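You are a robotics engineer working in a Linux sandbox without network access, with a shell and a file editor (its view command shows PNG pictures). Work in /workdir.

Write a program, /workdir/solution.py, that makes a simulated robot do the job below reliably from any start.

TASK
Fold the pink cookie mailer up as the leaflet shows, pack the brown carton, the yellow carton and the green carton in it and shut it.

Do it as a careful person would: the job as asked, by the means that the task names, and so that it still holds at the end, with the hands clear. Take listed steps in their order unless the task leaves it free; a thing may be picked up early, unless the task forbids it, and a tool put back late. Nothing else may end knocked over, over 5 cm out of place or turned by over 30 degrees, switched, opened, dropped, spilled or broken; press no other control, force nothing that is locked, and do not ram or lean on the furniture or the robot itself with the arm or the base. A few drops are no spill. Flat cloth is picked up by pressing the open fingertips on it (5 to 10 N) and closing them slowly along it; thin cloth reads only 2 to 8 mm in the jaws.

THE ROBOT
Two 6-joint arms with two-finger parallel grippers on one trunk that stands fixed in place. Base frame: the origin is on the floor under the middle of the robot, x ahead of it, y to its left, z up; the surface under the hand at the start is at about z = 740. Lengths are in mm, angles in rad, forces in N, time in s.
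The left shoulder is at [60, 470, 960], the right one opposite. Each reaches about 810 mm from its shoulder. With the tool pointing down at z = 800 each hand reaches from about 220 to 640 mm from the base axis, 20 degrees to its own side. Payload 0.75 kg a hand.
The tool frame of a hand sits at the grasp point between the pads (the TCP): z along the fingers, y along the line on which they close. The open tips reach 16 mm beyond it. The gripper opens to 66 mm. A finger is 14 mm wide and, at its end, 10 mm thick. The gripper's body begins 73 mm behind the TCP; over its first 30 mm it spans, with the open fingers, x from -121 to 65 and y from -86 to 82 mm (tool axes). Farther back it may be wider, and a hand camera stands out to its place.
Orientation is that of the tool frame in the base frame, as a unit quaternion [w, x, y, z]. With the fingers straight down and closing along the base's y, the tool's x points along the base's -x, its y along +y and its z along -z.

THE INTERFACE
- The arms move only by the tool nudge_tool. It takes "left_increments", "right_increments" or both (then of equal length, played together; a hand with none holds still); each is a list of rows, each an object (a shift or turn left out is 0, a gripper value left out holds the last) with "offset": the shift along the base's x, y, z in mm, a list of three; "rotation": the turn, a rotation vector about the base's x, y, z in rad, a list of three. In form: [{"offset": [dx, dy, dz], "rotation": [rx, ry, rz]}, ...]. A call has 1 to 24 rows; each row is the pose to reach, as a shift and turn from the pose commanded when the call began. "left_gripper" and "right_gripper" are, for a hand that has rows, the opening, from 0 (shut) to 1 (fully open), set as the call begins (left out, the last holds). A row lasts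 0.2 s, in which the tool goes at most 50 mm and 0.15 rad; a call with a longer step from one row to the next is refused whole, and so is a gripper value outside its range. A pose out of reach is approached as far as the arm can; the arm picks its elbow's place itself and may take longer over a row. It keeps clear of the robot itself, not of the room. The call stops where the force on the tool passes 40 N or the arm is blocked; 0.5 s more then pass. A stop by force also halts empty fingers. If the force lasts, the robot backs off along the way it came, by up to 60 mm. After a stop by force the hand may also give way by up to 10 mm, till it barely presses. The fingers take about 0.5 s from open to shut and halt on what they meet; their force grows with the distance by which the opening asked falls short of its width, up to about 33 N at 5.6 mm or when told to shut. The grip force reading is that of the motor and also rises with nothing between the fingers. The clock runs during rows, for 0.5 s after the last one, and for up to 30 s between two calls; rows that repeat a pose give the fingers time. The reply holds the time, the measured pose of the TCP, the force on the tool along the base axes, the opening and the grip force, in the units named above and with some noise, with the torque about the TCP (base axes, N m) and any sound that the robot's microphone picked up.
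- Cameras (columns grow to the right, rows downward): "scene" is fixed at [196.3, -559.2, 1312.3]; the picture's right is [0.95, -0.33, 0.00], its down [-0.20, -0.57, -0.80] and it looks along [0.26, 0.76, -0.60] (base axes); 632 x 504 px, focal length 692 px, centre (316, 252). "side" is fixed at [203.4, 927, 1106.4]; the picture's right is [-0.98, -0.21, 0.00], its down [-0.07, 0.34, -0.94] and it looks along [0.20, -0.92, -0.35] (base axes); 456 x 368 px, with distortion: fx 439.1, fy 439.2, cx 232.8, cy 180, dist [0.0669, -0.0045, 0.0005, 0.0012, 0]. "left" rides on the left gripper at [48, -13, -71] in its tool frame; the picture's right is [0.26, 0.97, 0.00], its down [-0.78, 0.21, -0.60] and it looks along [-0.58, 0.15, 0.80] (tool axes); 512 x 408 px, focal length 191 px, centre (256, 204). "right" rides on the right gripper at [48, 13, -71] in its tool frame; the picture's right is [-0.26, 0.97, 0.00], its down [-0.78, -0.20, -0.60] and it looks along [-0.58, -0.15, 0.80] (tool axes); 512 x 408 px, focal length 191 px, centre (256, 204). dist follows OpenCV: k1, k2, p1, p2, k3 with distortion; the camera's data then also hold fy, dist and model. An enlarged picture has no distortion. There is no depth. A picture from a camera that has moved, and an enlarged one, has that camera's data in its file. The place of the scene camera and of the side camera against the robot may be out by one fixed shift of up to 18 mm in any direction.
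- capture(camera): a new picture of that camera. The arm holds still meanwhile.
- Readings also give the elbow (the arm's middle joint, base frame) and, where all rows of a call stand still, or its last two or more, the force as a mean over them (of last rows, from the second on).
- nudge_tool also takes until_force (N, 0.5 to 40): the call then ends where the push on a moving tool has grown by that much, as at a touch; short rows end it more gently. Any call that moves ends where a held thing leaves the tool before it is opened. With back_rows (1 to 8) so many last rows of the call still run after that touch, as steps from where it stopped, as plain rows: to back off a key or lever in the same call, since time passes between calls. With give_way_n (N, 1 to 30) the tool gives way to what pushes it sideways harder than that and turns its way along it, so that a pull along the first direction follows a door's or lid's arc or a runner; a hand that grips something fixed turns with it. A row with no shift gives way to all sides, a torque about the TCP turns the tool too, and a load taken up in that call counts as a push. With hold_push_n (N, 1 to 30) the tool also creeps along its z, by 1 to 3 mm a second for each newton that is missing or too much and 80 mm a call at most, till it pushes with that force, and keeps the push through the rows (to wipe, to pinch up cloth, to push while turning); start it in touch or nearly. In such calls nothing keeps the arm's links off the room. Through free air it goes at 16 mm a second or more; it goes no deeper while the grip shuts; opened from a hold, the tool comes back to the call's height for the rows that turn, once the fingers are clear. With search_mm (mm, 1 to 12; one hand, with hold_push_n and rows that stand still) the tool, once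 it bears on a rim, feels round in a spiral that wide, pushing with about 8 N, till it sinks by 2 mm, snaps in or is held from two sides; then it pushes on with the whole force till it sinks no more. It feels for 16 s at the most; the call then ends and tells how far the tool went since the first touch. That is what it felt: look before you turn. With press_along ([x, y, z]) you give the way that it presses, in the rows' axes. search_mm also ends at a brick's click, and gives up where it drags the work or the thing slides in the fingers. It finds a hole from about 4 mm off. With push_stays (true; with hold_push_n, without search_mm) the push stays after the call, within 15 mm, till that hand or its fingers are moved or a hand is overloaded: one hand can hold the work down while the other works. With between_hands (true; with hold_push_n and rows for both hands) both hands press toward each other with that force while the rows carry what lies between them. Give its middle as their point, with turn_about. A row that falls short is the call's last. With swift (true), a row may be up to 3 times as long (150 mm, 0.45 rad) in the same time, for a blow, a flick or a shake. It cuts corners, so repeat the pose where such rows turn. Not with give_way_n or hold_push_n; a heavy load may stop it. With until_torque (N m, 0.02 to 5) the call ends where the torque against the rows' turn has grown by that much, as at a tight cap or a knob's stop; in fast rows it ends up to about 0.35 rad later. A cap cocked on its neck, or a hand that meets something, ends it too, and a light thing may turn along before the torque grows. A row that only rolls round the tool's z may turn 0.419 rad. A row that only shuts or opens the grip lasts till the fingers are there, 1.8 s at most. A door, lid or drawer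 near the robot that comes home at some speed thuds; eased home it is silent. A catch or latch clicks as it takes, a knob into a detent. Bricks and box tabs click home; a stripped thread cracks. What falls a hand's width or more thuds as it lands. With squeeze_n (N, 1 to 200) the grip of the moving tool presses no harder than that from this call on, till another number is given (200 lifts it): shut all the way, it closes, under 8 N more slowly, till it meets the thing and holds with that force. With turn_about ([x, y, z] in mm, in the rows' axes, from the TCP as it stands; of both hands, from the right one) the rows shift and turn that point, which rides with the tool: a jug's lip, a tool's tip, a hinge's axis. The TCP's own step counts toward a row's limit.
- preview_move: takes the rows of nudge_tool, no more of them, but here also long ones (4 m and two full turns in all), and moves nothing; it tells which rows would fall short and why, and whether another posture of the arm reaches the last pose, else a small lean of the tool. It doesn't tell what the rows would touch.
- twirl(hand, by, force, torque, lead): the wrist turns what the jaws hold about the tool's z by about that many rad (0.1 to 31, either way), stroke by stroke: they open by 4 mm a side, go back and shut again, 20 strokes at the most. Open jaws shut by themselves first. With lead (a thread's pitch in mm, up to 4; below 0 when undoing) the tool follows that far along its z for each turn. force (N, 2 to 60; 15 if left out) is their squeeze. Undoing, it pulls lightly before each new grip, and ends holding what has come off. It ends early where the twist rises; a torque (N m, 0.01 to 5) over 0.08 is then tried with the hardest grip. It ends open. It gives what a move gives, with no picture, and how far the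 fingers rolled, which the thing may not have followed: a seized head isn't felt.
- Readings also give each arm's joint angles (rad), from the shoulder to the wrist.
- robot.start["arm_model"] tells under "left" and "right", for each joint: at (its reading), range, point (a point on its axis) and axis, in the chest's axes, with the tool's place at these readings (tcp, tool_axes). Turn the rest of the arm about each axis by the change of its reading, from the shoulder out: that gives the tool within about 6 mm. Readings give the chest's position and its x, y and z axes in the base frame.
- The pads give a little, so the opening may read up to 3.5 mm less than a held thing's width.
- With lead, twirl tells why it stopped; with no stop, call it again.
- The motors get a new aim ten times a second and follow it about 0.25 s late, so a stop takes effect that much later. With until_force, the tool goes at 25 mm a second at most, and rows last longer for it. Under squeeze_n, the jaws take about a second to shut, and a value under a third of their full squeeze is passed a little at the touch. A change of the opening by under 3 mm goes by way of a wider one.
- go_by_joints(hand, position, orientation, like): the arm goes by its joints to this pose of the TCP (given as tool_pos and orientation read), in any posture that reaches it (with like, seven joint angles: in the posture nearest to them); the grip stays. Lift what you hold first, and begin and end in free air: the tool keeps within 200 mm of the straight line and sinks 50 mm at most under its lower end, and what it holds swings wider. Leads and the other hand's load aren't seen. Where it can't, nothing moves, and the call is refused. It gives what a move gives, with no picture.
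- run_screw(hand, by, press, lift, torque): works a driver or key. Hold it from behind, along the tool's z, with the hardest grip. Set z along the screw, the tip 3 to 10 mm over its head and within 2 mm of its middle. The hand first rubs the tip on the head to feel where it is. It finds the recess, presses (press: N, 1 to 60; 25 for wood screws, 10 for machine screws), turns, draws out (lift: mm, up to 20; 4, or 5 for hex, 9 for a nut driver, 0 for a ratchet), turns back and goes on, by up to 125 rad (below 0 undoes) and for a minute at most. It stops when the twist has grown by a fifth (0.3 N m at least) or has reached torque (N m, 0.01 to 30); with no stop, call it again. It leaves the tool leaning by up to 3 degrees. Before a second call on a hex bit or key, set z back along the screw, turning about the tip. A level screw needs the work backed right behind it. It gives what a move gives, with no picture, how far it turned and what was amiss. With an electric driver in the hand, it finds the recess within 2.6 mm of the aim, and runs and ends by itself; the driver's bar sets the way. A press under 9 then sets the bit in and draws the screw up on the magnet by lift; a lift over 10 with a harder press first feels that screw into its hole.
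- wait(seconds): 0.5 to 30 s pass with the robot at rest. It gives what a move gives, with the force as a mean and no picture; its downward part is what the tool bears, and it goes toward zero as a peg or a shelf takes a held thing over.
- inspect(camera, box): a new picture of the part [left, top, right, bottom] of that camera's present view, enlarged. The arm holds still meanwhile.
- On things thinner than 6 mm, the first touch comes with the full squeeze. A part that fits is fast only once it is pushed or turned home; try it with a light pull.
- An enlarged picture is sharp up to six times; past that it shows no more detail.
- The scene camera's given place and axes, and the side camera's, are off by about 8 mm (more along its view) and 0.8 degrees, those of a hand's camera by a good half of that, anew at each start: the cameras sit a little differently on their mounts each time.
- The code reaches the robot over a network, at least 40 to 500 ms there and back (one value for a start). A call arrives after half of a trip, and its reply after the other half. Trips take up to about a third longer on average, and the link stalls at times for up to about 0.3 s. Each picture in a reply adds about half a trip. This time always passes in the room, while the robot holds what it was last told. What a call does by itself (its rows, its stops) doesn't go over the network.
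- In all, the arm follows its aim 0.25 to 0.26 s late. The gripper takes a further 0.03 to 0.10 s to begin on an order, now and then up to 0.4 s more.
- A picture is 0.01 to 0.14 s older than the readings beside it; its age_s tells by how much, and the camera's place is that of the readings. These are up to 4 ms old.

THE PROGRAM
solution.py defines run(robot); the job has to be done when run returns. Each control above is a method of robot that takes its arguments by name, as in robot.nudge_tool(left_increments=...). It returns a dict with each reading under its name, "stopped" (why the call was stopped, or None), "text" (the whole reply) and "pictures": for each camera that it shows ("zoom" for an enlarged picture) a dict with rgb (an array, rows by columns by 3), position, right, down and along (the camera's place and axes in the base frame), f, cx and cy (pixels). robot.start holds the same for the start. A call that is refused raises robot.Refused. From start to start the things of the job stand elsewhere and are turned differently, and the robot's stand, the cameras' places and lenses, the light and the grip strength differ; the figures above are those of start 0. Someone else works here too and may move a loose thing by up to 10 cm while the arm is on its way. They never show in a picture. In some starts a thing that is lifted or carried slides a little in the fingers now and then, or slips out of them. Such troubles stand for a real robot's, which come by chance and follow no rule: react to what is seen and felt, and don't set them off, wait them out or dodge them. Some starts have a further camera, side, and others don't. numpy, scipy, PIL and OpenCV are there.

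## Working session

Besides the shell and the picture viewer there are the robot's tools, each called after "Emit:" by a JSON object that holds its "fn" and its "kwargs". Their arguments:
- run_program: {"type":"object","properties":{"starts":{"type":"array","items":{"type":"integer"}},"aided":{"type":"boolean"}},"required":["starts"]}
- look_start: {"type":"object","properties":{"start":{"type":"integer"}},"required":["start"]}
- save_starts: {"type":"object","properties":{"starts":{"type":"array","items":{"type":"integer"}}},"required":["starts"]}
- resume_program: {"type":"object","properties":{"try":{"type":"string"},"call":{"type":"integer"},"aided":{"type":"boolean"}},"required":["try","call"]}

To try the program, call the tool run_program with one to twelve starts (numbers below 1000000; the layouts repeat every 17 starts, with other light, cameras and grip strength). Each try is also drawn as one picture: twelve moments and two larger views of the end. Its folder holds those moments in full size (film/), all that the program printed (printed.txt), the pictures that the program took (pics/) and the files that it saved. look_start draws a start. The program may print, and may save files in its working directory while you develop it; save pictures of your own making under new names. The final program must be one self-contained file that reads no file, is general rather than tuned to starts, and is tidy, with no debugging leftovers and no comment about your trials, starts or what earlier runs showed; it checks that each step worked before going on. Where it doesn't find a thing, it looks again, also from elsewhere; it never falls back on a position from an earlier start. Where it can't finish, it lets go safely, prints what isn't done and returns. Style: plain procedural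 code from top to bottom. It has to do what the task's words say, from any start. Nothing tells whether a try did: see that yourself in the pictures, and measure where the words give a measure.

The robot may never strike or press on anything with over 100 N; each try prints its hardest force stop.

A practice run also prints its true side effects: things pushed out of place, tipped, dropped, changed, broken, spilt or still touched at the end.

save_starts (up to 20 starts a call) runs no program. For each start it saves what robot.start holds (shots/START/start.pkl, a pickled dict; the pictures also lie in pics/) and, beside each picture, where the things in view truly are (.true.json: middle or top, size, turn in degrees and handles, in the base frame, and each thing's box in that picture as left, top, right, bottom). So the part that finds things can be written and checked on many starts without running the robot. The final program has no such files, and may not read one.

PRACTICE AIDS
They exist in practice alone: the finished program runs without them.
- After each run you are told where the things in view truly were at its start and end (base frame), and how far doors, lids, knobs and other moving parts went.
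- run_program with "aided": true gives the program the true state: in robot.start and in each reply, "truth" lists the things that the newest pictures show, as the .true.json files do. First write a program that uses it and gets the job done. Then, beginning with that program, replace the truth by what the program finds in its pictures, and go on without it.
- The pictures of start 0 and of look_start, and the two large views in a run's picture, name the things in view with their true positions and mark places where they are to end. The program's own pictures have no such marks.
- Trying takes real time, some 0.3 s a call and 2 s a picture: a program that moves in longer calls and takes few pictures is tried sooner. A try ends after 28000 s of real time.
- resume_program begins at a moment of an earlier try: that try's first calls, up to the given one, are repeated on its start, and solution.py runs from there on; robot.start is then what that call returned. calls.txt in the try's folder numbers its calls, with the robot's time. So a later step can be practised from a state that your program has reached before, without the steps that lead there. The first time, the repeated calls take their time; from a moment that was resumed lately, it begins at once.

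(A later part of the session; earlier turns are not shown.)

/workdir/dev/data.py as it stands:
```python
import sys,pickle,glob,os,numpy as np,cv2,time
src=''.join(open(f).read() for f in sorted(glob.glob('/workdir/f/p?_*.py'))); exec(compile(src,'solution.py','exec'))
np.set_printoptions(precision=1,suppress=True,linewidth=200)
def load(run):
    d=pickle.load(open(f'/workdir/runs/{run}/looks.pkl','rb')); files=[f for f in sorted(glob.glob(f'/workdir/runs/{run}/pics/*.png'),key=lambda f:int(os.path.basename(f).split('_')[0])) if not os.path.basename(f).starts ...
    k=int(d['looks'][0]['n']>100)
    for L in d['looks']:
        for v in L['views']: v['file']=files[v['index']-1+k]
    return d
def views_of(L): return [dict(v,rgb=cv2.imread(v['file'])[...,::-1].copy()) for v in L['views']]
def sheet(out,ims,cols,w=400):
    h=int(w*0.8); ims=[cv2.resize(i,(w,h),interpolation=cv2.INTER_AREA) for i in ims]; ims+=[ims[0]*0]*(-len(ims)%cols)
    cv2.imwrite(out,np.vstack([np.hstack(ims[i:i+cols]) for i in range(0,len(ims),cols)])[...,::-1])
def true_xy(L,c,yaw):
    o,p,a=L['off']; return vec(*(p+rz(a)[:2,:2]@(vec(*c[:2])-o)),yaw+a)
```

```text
truly, at the start (base frame, mm): pink cookie mailer middle [295.0, 133.0, 741.0], turned -103.0 degrees; brown carton middle [436.0, -183.0, 754.0], turned 108.0 degrees; pink cookie mailer inside top [299.0, 132.0, 743.0], turned -103.0 degrees; yellow carton middle [506.0, -85.0, 754.0], turned 105.0 degrees; green carton middle [548.0, -205.0, 754.0], turned -109.0 degrees; pink cookie mailer back wall middle [373.0, 114.0, 741.0], turned to -0.0 degrees (shut 90.0, open 0.0); pink cookie mailer front wall middle [217.0, 151.0, 741.0], turned to 0.0 degrees (shut 90.0, open 0.0); pink cookie mailer left outer wall middle [323.0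, 252.0, 741.0], turned to -0.0 degrees (shut 90.0, open 0.0); pink cookie mailer left back ear middle [398.0, 224.0, 741.0], turned to 0.0 degrees (shut 90.0, open 0.0); pink cookie mailer lid middle [450.0, 96.0, 741.0], turned to -0.0 degrees (shut 90.0, open 0.0); pink cookie mailer right back ear middle [346.0, 5.0, 741.0], turned to 0.0 degrees (shut 90.0, open 0.0); pink cookie mailer right outer wall middle [267.0, 13.0, 741.0], turned to -0.0 degrees (shut 90.0, open 0.0); pink cookie mailer left front ear middle [244.0, 260.0, 741.0], turned to -0.0 degrees (shut 90.0, open 0.0); pink cookie mailer left wall top middle [330.0, 283.0, 741.0], turned to -0.0 degrees (shut 90.0, open 0.0); pink cookie mailer left lid wing middle [474.0, 196.0, 741.0], turned to 0.0 degrees (shut 90.0, open 0.0); pink cookie mailer right front ear middle [192.0, 41.0, 741.0], turned to -0.0 degrees (shut 90.0, open 0.0)
truly, at the end (base frame, mm): pink cookie mailer middle [368.0, 23.0, 741.0], turned -102.0 degrees; brown carton middle [382.0, 64.0, 757.0], turned -103.0 degrees; pink cookie mailer inside top [372.0, 22.0, 743.0], turned -102.0 degrees; yellow carton middle [367.0, -38.0, 757.0], turned 81.0 degrees; green carton middle [375.0, 14.0, 757.0], turned -101.0 degrees; pink cookie mailer tuck flap middle [333.0, 30.0, 871.0], turned to 67.5 degrees (shut 90.0, open 0.0); pink cookie mailer right lid wing middle [354.0, -56.0, 826.0], turned to 96.9 degrees (shut 90.0, open 0.0); pink cookie mailer left lid wing middle [387.0, 100.0, 826.0], turned to 96.9 degrees (shut 90.0, open 0.0); pink cookie mailer right wall top middle [349.0, -66.0, 800.0], turned to 87.0 degrees (shut 90.0, open 0.0); pink cookie mailer lid middle [387.0, 19.0, 839.0], turned to 36.5 degrees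 (shut 90.0, open 0.0); pink cookie mailer left wall top middle [386.0, 111.0, 800.0], turned to 86.7 degrees (shut 90.0, open 0.0); pink cookie mailer right front ear middle [318.0, -59.0, 772.0], turned to 89.4 degrees (shut 90.0, open 0.0); pink cookie mailer right outer wall middle [349.0, -69.0, 771.0], turned to 89.5 degrees (shut 90.0, open 0.0); pink cookie mailer right inner wall middle [350.0, -62.0, 772.0], turned to 92.2 degrees (shut 90.0, open 0.0); pink cookie mailer left front ear middle [355.0, 117.0, 772.0], turned to 89.4 degrees (shut 90.0, open 0.0); pink cookie mailer right back ear middle [377.0, -71.0, 769.0], turned to 89.4 degrees (shut 90.0, open 0.0)
truly, parts that move: pink cookie mailer back wall turns from 90 (shut) to 0 (open) degrees: -0 at the start, -0 to 91.3 on the way, 91.3 at the end; pink cookie mailer front wall turns from 90 (shut) to 0 (open) degrees: 0 at the start, -14.3 to 146.5 on the way, 83.3 at the end; pink cookie mailer left outer wall turns from 90 (shut) to 0 (open) degrees: -0 at the start, -0.7 to 90.5 on the way, 89.5 at the end; pink cookie mailer left back ear turns from 90 (shut) to 0 (open) degrees: 0 at the start, 0 to 142.9 on the way, 89.4 at the end; pink cookie mailer lid turns from 90 (shut) to 0 (open) degrees: -0 at the start, -7.7 to 65.9 on the way, 36.5 at the end; pink cookie mailer right back ear turns from 90 (shut) to 0 (open) degrees: 0 at the start, -4 to 139.9 on the way, 89.4 at the end; pink cookie mailer right outer wall turns from 90 (shut) to 0 (open) degrees: -0 at the start, -2 to 90.5 on the way, 89.5 at the end; pink cookie mailer left front ear turns from 90 (shut) to 0 (open) degrees: -0 at the start, -29.1 to 147.3 on the way, 89.4 at the end
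cal 47 108.0 [303.4 133.4 -13.5] ['scene', 'side'] off [8.4 0.4] -0.5
   117 yellow seen None true [ 379.2 -250.3   -0.5] z 754.0 tilt 0
117 t244  [303 133 -13] > slide_blank
136 t280  [322 131  22] > rfb
209 t418 front=36 back=70 [395  25   7] > crease_front
227 t462 front=87 lfe=-7 rfe=-10 [413  27  16] > fold_ears left
258 t527 back=74 lfe=86 lbe=84 rw=3 [378  17   0] > fold_ears right
288 t588 rfe=87 rbe=82 [377  23   0] > shut_side left
   348 track True li 82/93
    52:93/44(b84 f86) 9:69/111 0:86/94
348 t665 back=86 lfe=90 lbe=90 lo=91 lt=92 li=82 [378  22   0] > shut_side right
    52:98/36(b86 f90) 9:71/109 0:84/95
403 t743 lt=89 li=88 rbe=90 ro=90 rt=88 ri=89 [379  21  -1] > pack brown
   426 held [ 5.7 44.7 34. ] tilt 1 tip [ 2.5 46.8 35. ] w38.9 slide -1
442 t799 rw=-1 [378  23  -2] > pack yellow
   465 held [  6.9 -46.6  32. ] tilt 1 tip [  6.2 -45.9  32. ] w38.5 slide -3
481 t853  [377  22  -1] > pack green
   503 held [ 8.7 -2.7 34. ] tilt 0 tip [ 5.  -1.2 33.2] w38.8 slide 0
513 t895  [377  25  -1] > fold_flaps left
552 t968 tuck=55 lw=100 rw=2 [377  23  -1] > fold_flaps right
580 t1015 rw=101 [387   2  -8] > lower_lid
594 t1041 front=90 back=92 lid=25 [388  -5 -15] > lead_tuck_in
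615 t1072 front=84 lid=34 tuck=63 [385  16 -14] > lead_tuck_in
637 t1104 tuck=68 [379  23 -11] > lead_tuck_in
660 t1137 tuck=62 lw=103 [376  23 -12] > lead_tuck_in
END 660 t1137 real 01:05+2061 pics 210 cpu 33 | front=84 back=93 lid=34 tuck=62 lfe=91 lbe=92 lw=103 lo=93 lt=90 li=90 rfe=90 rbe=90 rw=98 ro=90 rt=90 ri=92 [376.4  23.2 -12.1]

start 24: the program ran to its end; ended at 1128 s after 635 calls; force stops 0; side effects: none; picture: runs/111_start24/film.png
truly, at the start (base frame, mm): pink cookie mailer middle [249.0, 115.0, 741.0], turned -83.0 degrees; brown carton middle [500.0, -305.0, 754.0], turned -12.0 degrees; pink cookie mailer inside top [253.0, 115.0, 743.0], turned -83.0 degrees; yellow carton middle [470.0, -45.0, 754.0], turned -73.0 degrees; green carton middle [506.0, -184.0, 754.0], turned -110.0 degrees; pink cookie mailer back wall middle [329.0, 125.0, 741.0], turned to -0.0 degrees (shut 90.0, open 0.0); pink cookie mailer lid middle [407.0, 134.0, 741.0], turned to -0.0 degrees (shut 90.0, open 0.0); pink cookie mailer right back ear middle [341.0, 13.0, 741.0], turned to 0.0 degrees (shut 90.0, open 0.0); pink cookie mailer right lid wing middle [420.0, 32.0, 741.0], turned to 0.0 degrees (shut 90.0, open 0.0); pink cookie mailer left back ear middle [313.0, 236.0, 741.0], turned to 0.0 degrees (shut 90.0, open 0.0); pink cookie mailer left lid wing middle [394.0, 237.0, 741.0], turned to 0.0 degrees (shut 90.0, open 0.0); pink cookie mailer tuck flap middle [481.0, 143.0, 741.0], turned to -0.0 degrees (shut 90.0, open 0.0); pink cookie mailer right outer wall middle [264.0, -7.0, 741.0], turned to -0.0 degrees (shut 90.0, open 0.0); pink cookie mailer right inner wall middle [271.0, -70.0, 741.0], turned to -0.0 degrees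 (shut 90.0, open 0.0); pink cookie mailer right wall top middle [268.0, -39.0, 741.0], turned to -0.0 degrees (shut 90.0, open 0.0); pink cookie mailer left outer wall middle [234.0, 236.0, 741.0], turned to -0.0 degrees (shut 90.0, open 0.0)
truly, at the end (base frame, mm): pink cookie mailer middle [371.0, 32.0, 741.0], turned -89.0 degrees; brown carton middle [374.0, 80.0, 757.0], turned -89.0 degrees; pink cookie mailer inside top [375.0, 32.0, 743.0], turned -89.0 degrees; yellow carton middle [379.0, -15.0, 757.0], turned -88.0 degrees; green carton middle [373.0, 33.0, 757.0], turned 91.0 degrees; pink cookie mailer tuck flap middle [334.0, 31.0, 870.0], turned to 66.9 degrees (shut 90.0, open 0.0); pink cookie mailer left lid wing middle [373.0, 111.0, 826.0], turned to 98.5 degrees (shut 90.0, open 0.0); pink cookie mailer right lid wing middle [374.0, -47.0, 826.0], turned to 98.4 degrees (shut 90.0, open 0.0); pink cookie mailer left wall top middle [370.0, 122.0, 800.0], turned to 89.8 degrees (shut 90.0, open 0.0); pink cookie mailer lid middle [390.0, 32.0, 839.0], turned to 37.3 degrees (shut 90.0, open 0.0); pink cookie mailer right wall top middle [372.0, -59.0, 800.0], turned to 88.6 degrees (shut 90.0, open 0.0); pink cookie mailer left front ear middle [338.0, 122.0, 771.0], turned to 89.4 degrees (shut 90.0, open 0.0); pink cookie mailer right front ear middle [340.0, -59.0, 771.0], turned to 89.4 degrees (shut 90.0, open 0.0); pink cookie mailer left inner wall middle [370.0, 118.0, 771.0], turned to 89.5 degrees (shut 90.0, open 0.0); pink cookie mailer left outer wall middle [370.0, 125.0, 771.0], turned to 89.5 degrees (shut 90.0, open 0.0); pink cookie mailer right outer wall middle [372.0, -62.0, 771.0], turned to 89.5 degrees (shut 90.0,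 open 0.0)
truly, parts that move: pink cookie mailer back wall turns from 90 (shut) to 0 (open) degrees: -0 at the start, -0 to 91.3 on the way, 91.3 at the end; pink cookie mailer lid turns from 90 (shut) to 0 (open) degrees: -0 at the start, -9.9 to 64.8 on the way, 37.3 at the end; pink cookie mailer right back ear turns from 90 (shut) to 0 (open) degrees: 0 at the start, -2.2 to 139 on the way, 89.4 at the end; pink cookie mailer right lid wing turns from 90 (shut) to 0 (open) degrees: 0 at the start, -0.7 to 171 on the way, 98.4 at the end; pink cookie mailer left back ear turns from 90 (shut) to 0 (open) degrees: 0 at the start, -0.1 to 138.2 on the way, 89.4 at the end; pink cookie mailer left lid wing turns from 90 (shut) to 0 (open) degrees: 0 at the start, 0 to 171.4 on the way, 98.5 at the end; pink cookie mailer tuck flap turns from 90 (shut) to 0 (open) degrees: -0 at the start, -0 to 115.6 on the way, 66.9 at the end; pink cookie mailer right outer wall turns from 90 (shut) to 0 (open) degrees: -0 at the start, -2.1 to 90.4 on the way, 89.5 at the end
cal 47 106.6 [251.1 120.    8. ] ['scene', 'side'] off [2.1 5. ] 1.0
95 t204  [251 120   8] > slide_blank
114 t237  [315 137  22] > rfb
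187 t379 front=38 back=71 [394  22   5] > crease_front
205 t423 front=85 tuck=6 rw=5 [413  24  16] > fold_ears left
235 t487 back=74 tuck=1 lfe=86 lbe=80 rw=1 [380  21   0] > fold_ears right
265 t550 rfe=86 rbe=77 [378  21   1] > shut_side left
    52:96/44(b85 f85) 9:70/110 0:92/87
320 t622 back=86 lfe=89 lbe=90 lo=90 lt=93 li=83 rt=3 [377  23   3] > shut_side right
    52:94/44(b84 f90) 9:70/111 0:89/90
377 t705 front=90 rfe=90 rbe=90 ro=89 rt=92 ri=85 [382  20   1] > pack brown
   381 brown seen None true [ 509.4 -295.6   79. ] z 754.0 tilt 0
   401 held [ 4.6 46.6 29. ] tilt 1 tip [ 8.5 46.3 30.6] w39.0 slide -9
417 t770 li=89 [381  23   0] > pack yellow
   437 held [  5.7 -44.4  26. ] tilt 1 tip [ -0.7 -44.7  29.1] w38.6 slide 2
453 t824 li=85 [381  18   0] > pack green
   479 held [ 7.4  5.3 28. ] tilt 1 tip [ 2.7  4.7 32.9] w38.9 slide 0
489 t883 lt=90 li=89 ri=89 [384  23   0] > fold_flaps left
530 t960 tuck=54 lw=100 [375  16  -1] > fold_flaps right
   543 track True front 100/90
558 t1007 rw=100 [387   5  -7] > lower_lid
572 t1033 back=89 lid=28 [389   2 -11] > lead_tuck_in
593 t1064 front=84 lid=33 tuck=65 [385  17  -8] > lead_tuck_in
614 t1095 rt=88 [380  29  -3] > lead_tuck_in
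635 t1127 lid=37 [375  38   2] > lead_tuck_in
END 635 t1127 real 01:05+2051 pics 205 cpu 43 | front=84 back=92 lid=37 tuck=66 lfe=90 lbe=90 lw=99 lo=89 lt=89 li=89 rfe=90 rbe=90 rw=99 ro=89 rt=89 ri=90 [374.7  38.1   1.8]

start 27: the program ran to its end; ended at 1280 s after 645 calls; force stops 0; side effects: none; picture: runs/111_start27/film.png
truly, at the start (base frame, mm): pink cookie mailer middle [285.0, 49.0, 741.0], turned -83.0 degrees; brown carton middle [433.0, -102.0, 754.0], turned -120.0 degrees; pink cookie mailer inside top [289.0, 50.0, 743.0], turned -83.0 degrees; yellow carton middle [346.0, -223.0, 754.0], turned -134.0 degrees; green carton middle [592.0, -113.0, 754.0], turned -162.0 degrees; pink cookie mailer right inner wall middle [308.0, -136.0, 741.0], turned to -0.0 degrees (shut 90.0, open 0.0); pink cookie mailer right wall top middle [304.0, -105.0, 741.0], turned to -0.0 degrees (shut 90.0, open 0.0); pink cookie mailer left back ear middle [350.0, 170.0, 741.0], turned to 0.0 degrees (shut 90.0, open 0.0); pink cookie mailer left outer wall middle [270.0, 171.0, 741.0], turned to -0.0 degrees (shut 90.0, open 0.0); pink cookie mailer back wall middle [365.0, 59.0, 741.0], turned to -0.0 degrees (shut 90.0, open 0.0); pink cookie mailer right outer wall middle [300.0, -73.0, 741.0], turned to -0.0 degrees (shut 90.0, open 0.0); pink cookie mailer right back ear middle [377.0, -53.0, 741.0], turned to 0.0 degrees (shut 90.0, open 0.0); pink cookie mailer left wall top middle [266.0, 203.0, 741.0], turned to -0.0 degrees (shut 90.0, open 0.0); pink cookie mailer left lid wing middle [431.0, 171.0, 741.0], turned to 0.0 degrees (shut 90.0, open 0.0); pink cookie mailer left inner wall middle [262.0, 234.0, 741.0], turned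 to -0.0 degrees (shut 90.0, open 0.0); pink cookie mailer lid middle [443.0, 69.0, 741.0], turned to -0.0 degrees (shut 90.0, open 0.0)
truly, at the end (base frame, mm): pink cookie mailer middle [373.0, 8.0, 741.0], turned -99.0 degrees; brown carton middle [384.0, 60.0, 757.0], turned 81.0 degrees; pink cookie mailer inside top [377.0, 8.0, 743.0], turned -99.0 degrees; yellow carton middle [381.0, -29.0, 757.0], turned 81.0 degrees; green carton middle [378.0, 24.0, 763.0], turned 29.0 degrees; yellow flower disc middle [288.0, -436.0, 760.0], turned -90.0 degrees; orange star disc middle [368.0, -436.0, 760.0], turned -90.0 degrees; wooden disc rest middle [368.0, -436.0, 749.0], turned -90.0 degrees; blue clover disc middle [448.0, -436.0, 760.0], turned -90.0 degrees; pink cookie mailer left wall top middle [387.0, 97.0, 800.0], turned to 86.9 degrees (shut 90.0, open 0.0); pink cookie mailer right wall top middle [359.0, -81.0, 799.0], turned to 92.2 degrees (shut 90.0, open 0.0); clear press barrel middle [498.0, -516.0, 787.0], turned -90.0 degrees; pink cookie mailer left front ear middle [355.0, 102.0, 771.0], turned to 89.4 degrees (shut 90.0, open 0.0); press foot ring middle [328.0, -561.0, 752.0], turned -90.0 degrees; pink cookie mailer left outer wall middle [387.0, 101.0, 771.0], turned to 89.5 degrees (shut 90.0, open 0.0); pink cookie mailer left inner wall middle [386.0, 94.0, 772.0], turned to 92.3 degrees (shut 90.0, open 0.0)
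truly, parts that move: pink cookie mailer right inner wall turns from 90 (shut) to 0 (open) degrees: -0 at the start, -0 to 110.5 on the way, 87 at the end; pink cookie mailer right wall top turns from 90 (shut) to 0 (open) degrees: -0 at the start, -0.6 to 98.1 on the way, 92.2 at the end; pink cookie mailer left back ear turns from 90 (shut) to 0 (open) degrees: 0 at the start, 0 to 145.8 on the way, 89.5 at the end; pink cookie mailer left outer wall turns from 90 (shut) to 0 (open) degrees: -0 at the start, -0.2 to 90.5 on the way, 89.5 at the end; pink cookie mailer back wall turns from 90 (shut) to 0 (open) degrees: -0 at the start, -0 to 92.7 on the way, 91.3 at the end; pink cookie mailer right outer wall turns from 90 (shut) to 0 (open) degrees: -0 at the start, -2.1 to 90.5 on the way, 89.5 at the end; pink cookie mailer right back ear turns from 90 (shut) to 0 (open) degrees: 0 at the start, -3.9 to 140.3 on the way, 89.5 at the end; pink cookie mailer left wall top turns from 90 (shut) to 0 (open) degrees: -0 at the start, -0 to 95 on the way, 86.9 at the end
cal 47 109.7 [290.4  47.1   7.3] ['scene', 'side'] off [ 5.4 -1.9] 0.3
   53 yellow seen None true [ 352.8 -224.6  -43.7] z 754.0 tilt 0
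   74 yellow seen None true [ 389.9 -249.4    1.3] z 754.0 tilt 0
   96 yellow seen None true [ 389.9 -249.4    1.3] z 754.0 tilt 0
96 t217  [290  47   7] > slide_blank
   115 yellow seen None true [ 389.9 -249.4    1.3] z 754.0 tilt 0
115 t257  [324 123  23] > rfb
188 t415 front=37 back=70 [393  23   7] > crease_front
   206 track True lfe -1/-18 FIX
206 t462 front=83 lfe=-18 [412  28  17] > fold_ears left
   218 track True lfe -4/-18
236 t533 lfe=90 lbe=84 [377  19   0] > fold_ears right
266 t602 back=76 tuck=3 rfe=91 rbe=83 [378  22   0] > shut_side left
    52:92/46(b88 f84) 9:70/110 0:86/93
326 t694 back=86 tuck=0 lbe=90 lo=90 lt=90 li=88 [376  22   2] > shut_side right
   378 yellow seen None true [ 389.9 -249.4    1.3] z 754.0 tilt 0
    52:98/36(b86 f90) 9:71/109 0:95/84
378 t782 front=90 rbe=90 ro=90 rt=95 ri=81 [376  18   0] > pack brown
   401 held [ 2.4 45.6 30. ] tilt 1 tip [ 2.6 45.  31.3] w38.7 slide 0
   417 yellow seen None true [ 389.9 -249.4    1.3] z 754.0 tilt 0
417 t849  [377  16  -1] > pack yellow
   438 held [ 10.7 -44.2  29. ] tilt 0 tip [  8.  -44.4  30.3] w39.1 slide -4
454 t912 rt=92 [375   6   1] > pack green
482 t971  [375   7   1] > pack green
   514 held [ 8.3 -1.  51. ] tilt 2 tip [ 4.8 -1.9 50.4] w39.2 slide -2
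524 t1035 li=91 [380  12   2] > fold_flaps left
566 t1123 tuck=59 lw=99 [375  18   0] > fold_flaps right
596 t1184 rw=102 ri=88 [387   3  -7] > lower_lid
610 t1214 back=92 lid=24 [385  -1 -13] > lead_tuck_in
631 t1251 lid=66 tuck=99 [378   6  -9] > press_lid
   644 track True ri 96/87
The mailer is folded, packed and shut.
END 645 t1280 real 01:05+2236 pics 210 cpu 35 | front=91 back=92 lid=91 tuck=84 lfe=90 lbe=90 lw=99 lo=90 lt=89 li=88 rfe=90 rbe=90 rw=100 ro=90 rt=99 ri=96 [376.8   6.3  -8.7]

start 28: the program ran to its end; ended at 1358 s after 765 calls; force stops 0; side effects: none; picture: runs/111_start28/film.png
truly, at the start (base frame, mm): pink cookie mailer middle [342.0, 137.0, 741.0], turned -112.0 degrees; brown carton middle [344.0, -197.0, 754.0], turned 174.0 degrees; pink cookie mailer inside top [346.0, 135.0, 743.0], turned -112.0 degrees; yellow carton middle [542.0, -311.0, 754.0], turned -75.0 degrees; green carton middle [402.0, -107.0, 754.0], turned 96.0 degrees; pink cookie mailer front wall middle [268.0, 167.0, 741.0], turned to 0.0 degrees (shut 90.0, open 0.0); pink cookie mailer back wall middle [416.0, 106.0, 741.0], turned to -0.0 degrees (shut 90.0, open 0.0); pink cookie mailer right outer wall middle [295.0, 23.0, 741.0], turned to -0.0 degrees (shut 90.0, open 0.0); pink cookie mailer right front ear middle [226.0, 63.0, 741.0], turned to -0.0 degrees (shut 90.0, open 0.0); pink cookie mailer right back ear middle [372.0, 3.0, 741.0], turned to 0.0 degrees (shut 90.0, open 0.0); pink cookie mailer left outer wall middle [388.0, 250.0, 741.0], turned to -0.0 degrees (shut 90.0, open 0.0); pink cookie mailer right wall top middle [283.0, -7.0, 741.0], turned to -0.0 degrees (shut 90.0, open 0.0); pink cookie mailer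 left front ear middle [311.0, 271.0, 741.0], turned to -0.0 degrees (shut 90.0, open 0.0); pink cookie mailer right lid wing middle [450.0, -19.0, 741.0], turned to 0.0 degrees (shut 90.0, open 0.0); pink cookie mailer left back ear middle [458.0, 211.0, 741.0], turned to 0.0 degrees (shut 90.0, open 0.0); pink cookie mailer left wall top middle [401.0, 280.0, 741.0], turned to -0.0 degrees (shut 90.0, open 0.0)
truly, at the end (base frame, mm): pink cookie mailer middle [366.0, 17.0, 741.0], turned -104.0 degrees; brown carton middle [386.0, 56.0, 757.0], turned -105.0 degrees; pink cookie mailer inside top [370.0, 16.0, 743.0], turned -104.0 degrees; yellow carton middle [362.0, -43.0, 757.0], turned 75.0 degrees; green carton middle [374.0, 10.0, 757.0], turned 75.0 degrees; pink cookie mailer tuck flap middle [333.0, 25.0, 872.0], turned to 68.7 degrees (shut 90.0, open 0.0); pink cookie mailer right lid wing middle [350.0, -60.0, 827.0], turned to 99.1 degrees (shut 90.0, open 0.0); pink cookie mailer left lid wing middle [388.0, 93.0, 827.0], turned to 96.7 degrees (shut 90.0, open 0.0); pink cookie mailer right wall top middle [344.0, -71.0, 799.0], turned to 92.1 degrees (shut 90.0, open 0.0); pink cookie mailer lid middle [386.0, 12.0, 839.0], turned to 35.5 degrees (shut 90.0, open 0.0); pink cookie mailer left wall top middle [388.0, 104.0, 800.0], turned to 89.5 degrees (shut 90.0, open 0.0); pink cookie mailer right front ear middle [313.0, -63.0, 771.0], turned to 89.4 degrees (shut 90.0, open 0.0); pink cookie mailer right outer wall middle [344.0, -74.0, 771.0], turned to 89.5 degrees (shut 90.0, open 0.0); pink cookie mailer right inner wall middle [345.0, -67.0, 771.0], turned to 87.1 degrees (shut 90.0, open 0.0); pink cookie mailer left front ear middle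 [357.0, 112.0, 771.0], turned to 89.4 degrees (shut 90.0, open 0.0); pink cookie mailer right back ear middle [372.0, -77.0, 769.0], turned to 89.5 degrees (shut 90.0, open 0.0)
truly, parts that move: pink cookie mailer front wall turns from 90 (shut) to 0 (open) degrees: 0 at the start, -15.1 to 140.9 on the way, 84.2 at the end; pink cookie mailer back wall turns from 90 (shut) to 0 (open) degrees: -0 at the start, -0 to 91.3 on the way, 91.3 at the end; pink cookie mailer right outer wall turns from 90 (shut) to 0 (open) degrees: -0 at the start, -2.1 to 90.6 on the way, 89.5 at the end; pink cookie mailer right front ear turns from 90 (shut) to 0 (open) degrees: -0 at the start, -9.2 to 163 on the way, 89.4 at the end; pink cookie mailer right back ear turns from 90 (shut) to 0 (open) degrees: 0 at the start, -4.1 to 148.3 on the way, 89.5 at the end; pink cookie mailer left outer wall turns from 90 (shut) to 0 (open) degrees: -0 at the start, -0.3 to 90.5 on the way, 89.5 at the end; pink cookie mailer right wall top turns from 90 (shut) to 0 (open) degrees: -0 at the start, -0.4 to 95.6 on the way, 92.1 at the end; pink cookie mailer left front ear turns from 90 (shut) to 0 (open) degrees: -0 at the start, -37.4 to 157.6 on the way, 89.4 at the end
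cal 46 112.4 [350.  137.2 -22.3] ['scene', 'side'] off [8.  0.2] -0.3
94 t205  [350 137 -22] > slide_blank
113 t239  [331 136  21] > rfb
167 t344  [335 138  23] > rfb
221 t445  [335 136  24] > rfb
294 t584 front=38 back=70 lfe=-7 [392  18   7] > crease_front
312 t628 front=84 lfe=-19 rfe=-3 rw=4 [411  23  17] > fold_ears left
342 t692 back=76 lfe=93 lbe=83 [376  21   1] > fold_ears right
372 t756 rfe=96 rbe=86 rw=1 [382  18   0] > shut_side left
    52:91/47(b84 f84) 9:70/110 0:89/90
429 t832 back=86 lbe=91 lo=92 lt=89 li=87 [375  19   1] > shut_side right
    53:95/39(b85 f90) 9:70/110 0:95/84
481 t911 front=89 rfe=89 rbe=90 ro=89 rt=94 ri=84 [376  16   0] > pack brown
   503 held [ 8.  44.6 31. ] tilt 2 tip [ 3.8 46.6 31.7] w38.7 slide -1
519 t967 ri=88 [377  16  -1] > pack yellow
546 t1010 rt=90 [377  17  -1] > pack yellow
   561 track True rw 46/0 FIX
   567 held [  4.9 -46.2  33. ] tilt 0 tip [  2.2 -44.3  31.9] w38.9 slide 0
583 t1059  [377  16   0] > pack green
   605 held [ 7.5 -1.5 33. ] tilt 1 tip [ 7.6 -0.2 34.3] w38.7 slide -4
615 t1104  [377  22  -1] > fold_flaps left
657 t1186 tuck=57 lw=99 [378  21  -1] > fold_flaps right
686 t1236 lfe=89 rw=102 [387   1  -8] > lower_lid
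700 t1262 back=92 lid=25 [385  -1 -14] > lead_tuck_in
723 t1295 front=84 lid=35 tuck=64 li=90 [379  17 -11] > lead_tuck_in
744 t1326 tuck=68 [377  18 -12] > lead_tuck_in
765 t1357  [375  18 -14] > lead_tuck_in
END 765 t1357 real 01:05+2458 pics 251 cpu 46 | front=85 back=92 lid=34 tuck=70 lfe=89 lbe=90 lw=100 lo=91 lt=89 li=89 rfe=90 rbe=90 rw=100 ro=90 rt=90 ri=88 [374.9  17.7 -13.7]
```

```bash
cd /workdir && for s in 17 18; do echo == $s; awk '/==== lead_tuck_in/{c++} c==1' runs/111_start$s/trace.txt | head -34 | cut -c1-230; done; cat dev/sh.py
```

```text
== 17
==== lead_tuck_in
586 t1084 lead_tuck_in:2087 l tip[-32.1  82.8 217.9] err[-0.2 -0.6 -0.4] F[ 0.4 -0.6  2.3] w0.2 r tip[  66.3 -151.1  127.6] err[-0.1 -1.1 -0. ] F[-4.7 -2.1  1.2] w0.0 
587 t1087 lead_tuck_in:2089 l tip[-32.4  -8.9 178.4] err[-0.6 -2.3  0.1] F[-1.6  2.   0.7] w0.2 r tip[ 86.2 -10.1  27.2] err[-0.2 -0.1 -0.3] F[-3.8 -3.7  2.7] w0.0 
590 t1089 lead_tuck_in:2091 r tip[ 62.2 -10.1  25.6] err[ 0.9 -0.1 -1.9] F[ 5.3  4.8 -3.1] w0.0 
591 t1091 settle:383<lead_tuck_in:2093 l tip[-30.9  -3.5 178.5] err[0.9 3.  0.3] F[-3.5  1.7  0.9] w0.2 
592 t1092 settle:383<lead_tuck_in:2093 l tip[-31.2  -6.6 177.4] err[ 0.6  0.  -1. ] F[-2.8  3.5  1.4] w0.2 
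593 t1094 lead_tuck_in:2094 l tip[-33.8  -5.5 160.6] err[0.5 1.1 0.2] F[ 0.5 -0.2  2.7] w0.2 
594 t1096 lead_tuck_in:2098 l tip[-51.4  -5.4 141.9] err[-0.1  1.2 -0.4] F[ 2.1 -0.3  3.1] w0.2 r tip[ 61.2 -10.1  26.8] err[-0.1 -0.1 -0.7] F[ 3.6  3.  -2.9] w0.0 
595 t1097 lead_tuck_in:2098 l tip[-62.7  -5.8 120. ] err[ 1.1  0.8 -0.7] F[0.3 0.6 3.1] w0.2 r tip[60.9 -9.8 27. ] err[-0.4  0.2 -0.6] F[ 6.1  4.7 -3.4] w0.0 
596 t1098 lead_tuck_in:2098 l tip[-61.6  -5.7 110.7] err[ 0.4  0.9 -0.5] F[-5.   1.6  3.3] w0.2 r tip[ 60.3 -10.   26.9] err[-1.  -0.  -0.7] F[ 6.2  4.  -2.7] w0.0 
597 t1100 lead_tuck_in:2098 l tip[-54.6  -5.2 101.8] err[ 0.6  1.3 -0.5] F[-6.   0.9  4.3] w0.2 r tip[58.5 -9.8 26.4] err[-2.8  0.2 -1.3] F[4.3 0.1 0.2] w0.0 
598 t1101 lead_tuck_in:2098 l tip[-46.6  -4.3  96.5] err[2.8 2.3 0.2] F[-6.5  1.5  4.1] w0.2 r tip[ 57.4 -10.4  26.2] err[-3.8 -0.4 -1.4] F[ 2.9 -1.8  3.3] w0.0 
599 t1102 lead_tuck_in:2098 l tip[-48.   -4.1  85.3] err[4.6 2.5 2.4] F[-2.4  0.4  4.9] w0.2 r tip[ 57.  -10.6  26.3] err[-4.2 -0.6 -1.4] F[ 4.2 -2.2  2.5] w0.0 
600 t1103 lead_tuck_in:2098 l tip[-50.8  -4.   75.7] err[3.8 2.6 4.9] F[-6.   2.5  7.1] w0.2 r tip[ 57.  -10.6  26.3] err[-4.2 -0.6 -1.4] F[ 4.2 -2.5  1.8] w0.0 
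601 t1105 lead_tuck_in:2103 l tip[-72.   -6.1  71.3] err[-0.3  0.5  0.4] F[ 3.1 -3.  -2.2] w0.2 r tip[ 62.3 -10.2  27.9] err[ 1.  -0.2  0.2] F[ 0.1  1.1 -2.4] w0.0 
602 t1107 lead_tuck_in:2104 l tip[-79.7  -5.6  85.8] err[ 0.  1. -2.] F[ 3.6 -1.9 -3.8] w0.2 
603 t1109 lead_tuck_in:2105 l tip[-76.   53.3 158.3] err[-1.2 -0.1 -2.5] F[ 3.5 -1.6 -2.6] w0.2 r tip[  74.6 -131.1   94.8] err[ 1.2 -1.1 -2.7] F[ 3.7  3.  -2.4] w0.0 
604 t1113 look:1186<look_after:2183 l tip[-71.   90.5 218.7] err[ 0.2 -0.1 -1. ] F[ 0.9  0.1 -2.3] w65.8 r tip[ -25.3 -116.4  218.6] err[-0.5 -0.6  0. ] F[2.4 3.9 0.4] w65.6 
      true [387.6   2.7 -13.7]
      TRUE lid=30 tuck=66 lfe=89 lw=97 lt=83 rfe=89 rbe=90 rw=97 ro=90 rt=85 ri=94
      front=91 back=92 lid=29 tuck=68 lfe=90 lbe=90 lw=102 lo=92 lt=90 li=90 rfe=90 rbe=90 rw=98 ro=90 rt=88 ri=90 [385.1   2.2 -14. ]
== 18
==== lead_tuck_in
588 t1021 lead_tuck_in:2087 l tip[-30.6  83.5 217.9] err[0.3 0.  0. ] F[-0.  -2.   1.9] w0.0 r tip[  66.  -151.   127.6] err[-0.3 -1.1  0. ] F[-3.8 -2.7  0.1] w0.0 
589 t1023 lead_tuck_in:2089 l tip[-30.9  -7.6 177.8] err[-0.1 -1.  -0.1] F[-2.   1.7  1.1] w0.0 r tip[85.9 -9.6 29.3] err[-0.4  0.4  1.7] F[-3.7 -5.1  2.6] w0.0 
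592 t1026 lead_tuck_in:2091 r tip[ 61.  -10.7  25.8] err[-0.4 -0.7 -1.7] F[ 5.2  5.  -3.1] w0.0 
593 t1027 lead_tuck_in:2094 l tip[-33.2  -7.4 160.3] err[-0.2 -0.9  0.2] F[-0.2 -0.5  2.3] w0.0 
594 t1028 lead_tuck_in:2098 l tip[-50.   -6.8 143.5] err[ 0.1 -0.2  1.6] F[ 1.4 -0.3  3.6] w0.0 r tip[ 60.9 -10.7  26.6] err[-0.5 -0.7 -1. ] F[ 3.7  3.4 -3.6] w0.0 
595 t1030 lead_tuck_in:2098 l tip[-63.   -6.4 121.3] err[-0.4  0.2  1. ] F[ 1.7 -0.2  3.3] w0.0 r tip[ 61.1 -10.8  27. ] err[-0.3 -0.8 -0.6] F[ 1.1  1.1 -1.6] w0.0 
596 t1031 lead_tuck_in:2098 l tip[-60.1  -5.9 111.5] err[1.1 0.7 0.2] F[-3.7  2.   4.5] w0.0 r tip[ 59.4 -10.7  26.9] err[-2.  -0.7 -0.7] F[ 2.5  2.7 -2.1] w0.0 
597 t1033 lead_tuck_in:2098 l tip[-53.2  -5.9 103.1] err[2.  0.7 0.8] F[-5.2  1.3  5.5] w0.0 r tip[ 59.  -11.3  26.4] err[-2.3 -1.3 -1.2] F[ 6.3  2.1 -1.1] w0.0 
598 t1034 lead_tuck_in:2098 l tip[-47.1  -6.   99.2] err[2.4 0.6 2.8] F[-5.7  0.7  5.3] w0.0 r tip[ 57.2 -11.1  26.5] err[-4.1 -1.1 -1.1] F[ 5.1 -1.1  1.6] w0.0 
599 t1035 lead_tuck_in:2098 l tip[-50.7  -5.5  86. ] err[2.1 1.1 3.2] F[-6.5  0.7  5.1] w0.0 r tip[ 57.1 -11.2  26.3] err[-4.1 -1.2 -1.3] F[ 5.5 -0.1  2.1] w0.0 
600 t1036 lead_tuck_in:2098 l tip[-53.8  -5.4  74.2] err[1.  1.2 3.4] F[-9.3  2.5  6.9] w0.0 r tip[ 59.1 -11.7  26.7] err[-2.2 -1.7 -0.9] F[ 6.  -3.3  1.5] w0.0 
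601 t1038 lead_tuck_in:2103 l tip[-69.4  -5.8  74.5] err[2.2 0.8 3.7] F[ 4.5 -1.8 -2.1] w0.0 r tip[62.1 -8.8 30.7] err[0.8 1.1 3.1] F[-0.4 -1.4 -1.8] w0.0 
602 t1039 lead_tuck_in:2104 l tip[-80.7  -6.8  86.6] err[-1.  -0.2 -1.1] F[ 2.5 -1.4 -3.4] w0.0 
603 t1041 lead_tuck_in:2105 l tip[-76.   52.1 162. ] err[-1.2 -1.3  1.3] F[ 3.1 -2.1 -4.5] w0.0 r tip[  72.1 -129.7   97.2] err[-1.2  0.2 -0.4] F[ 4.6  2.4 -2.5] w0.0 
604 t1045 look:1186<look_after:2183 l tip[-72.3  87.9 220.6] err[0.3 0.3 0.5] F[ 0.8  0.3 -3. ] w65.9 r tip[ -19.6 -117.3  219.2] err[ 1.3 -0.2  0.4] F[ 1.6  4.8 -0.7] w65.9 
      true [379.5   0.9 -12.2]
      TRUE lid=66 tuck=100 lfe=89 lw=98 lt=89 li=90 rfe=89 rw=98 ro=90 rt=89 ri=90
      front=90 back=92 lid=65 tuck=101 lfe=89 lbe=90 lw=102 lo=91 lt=89 li=90 rfe=90 rbe=90 rw=99 ro=92 rt=89 ri=89 [379.7   2.8 -12.1]
==== press_lid
609 t1051 press_lid:2121 l tip[-32.8  53.  145.4] err[-0.9 -0.4  1.1] F[0.9 0.1 1. ] w0.0 
610 t1052 press_lid:2122 l tip[-33.   -6.9 114.3] err[-1.2 -0.3 -0.1] F[-2.1  2.5  1.6] w0.0 
613 t1056 press_lid:2124 l tip[-34.9  -7.3  64. ] err[-3.1 -0.7 -2.2] F[-2.1  1.1  4.1] w0.0 
614 t1057 press_lid:2125 l tip[-34.5  -7.3  64.1] err[-2.7 -0.7 -0.2] F[-0.7 -1.  12.1] w0.0 
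615 t1060 press_lid:2126 l tip[-34.1  -7.7 105.1] err[-2.2 -1.1 -1. ] F[ 2.5 -2.9 -3.1] w0.0 
616 t1062 press_lid:2127 l tip[-30.8  82.9 145.9] err[ 1.  -0.5 -0.4] F[ 3.5 -2.3 -2.3] w0.0 
617 t1065 look:1186<look_after:2183 l tip[-68.5  90.9 221. ] err[0.9 0.4 0.8] F[ 1.4  0.3 -1.5] w66.0 r tip[ -24.1 -115.2  221.1] err[0.9 0.6 2.2] F[-0.3 -3.1  0.1] w65.9 
      true [384.5  -1.1 -12.2]
      TRUE lid=91 lfe=89 lw=98 lo=90 lt=89 li=90 rfe=89 rbe=89 rw=98 ro=90 rt=89 ri=90
      front=84 back=91 lid=92 tuck=83 lfe=91 lbe=90 lw=102 lo=91 lt=89 li=90 rfe=89 rbe=90 rw=99 ro=90 rt=92 ri=90 [385.    1.6 -11.6]
622 t1069 <module>:74<_run_code:88 l tip[-130.8  318.6  247.1] err[0.9 0.1 1.1] F[ 5.1 -1.2  1.3] w66.0 r tip[   4.7 -348.5  243.5] err[-0.5 -0.8 -2.5] F[2.6 3.3 0.4] w65.9 
import sys; sys.path.insert(0,'/workdir/dev')
from data import *
# sh.py run n0 n1 [cams] [w]
d=load(sys.argv[1]); a,b=int(sys.argv[2]),int(sys.argv[3]); cams=sys.argv[4].split(',') if len(sys.argv)>4 else None; ims=[]
for L in d['looks']:
    if a<=L['n']<=b and L['kind']=='track':
        for v in views_of(L):
            if cams is None or v['name'] in cams:
                im=v['rgb'].copy(); cv2.putText(im,f"{L['n']} {v['name']}",(5,25),0,.8,(255,255,0),2); ims.append(im)
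sheet('v/s.png',ims,min(4,len(ims)),int(sys.argv[5]) if len(sys.argv)>5 else 400)
```

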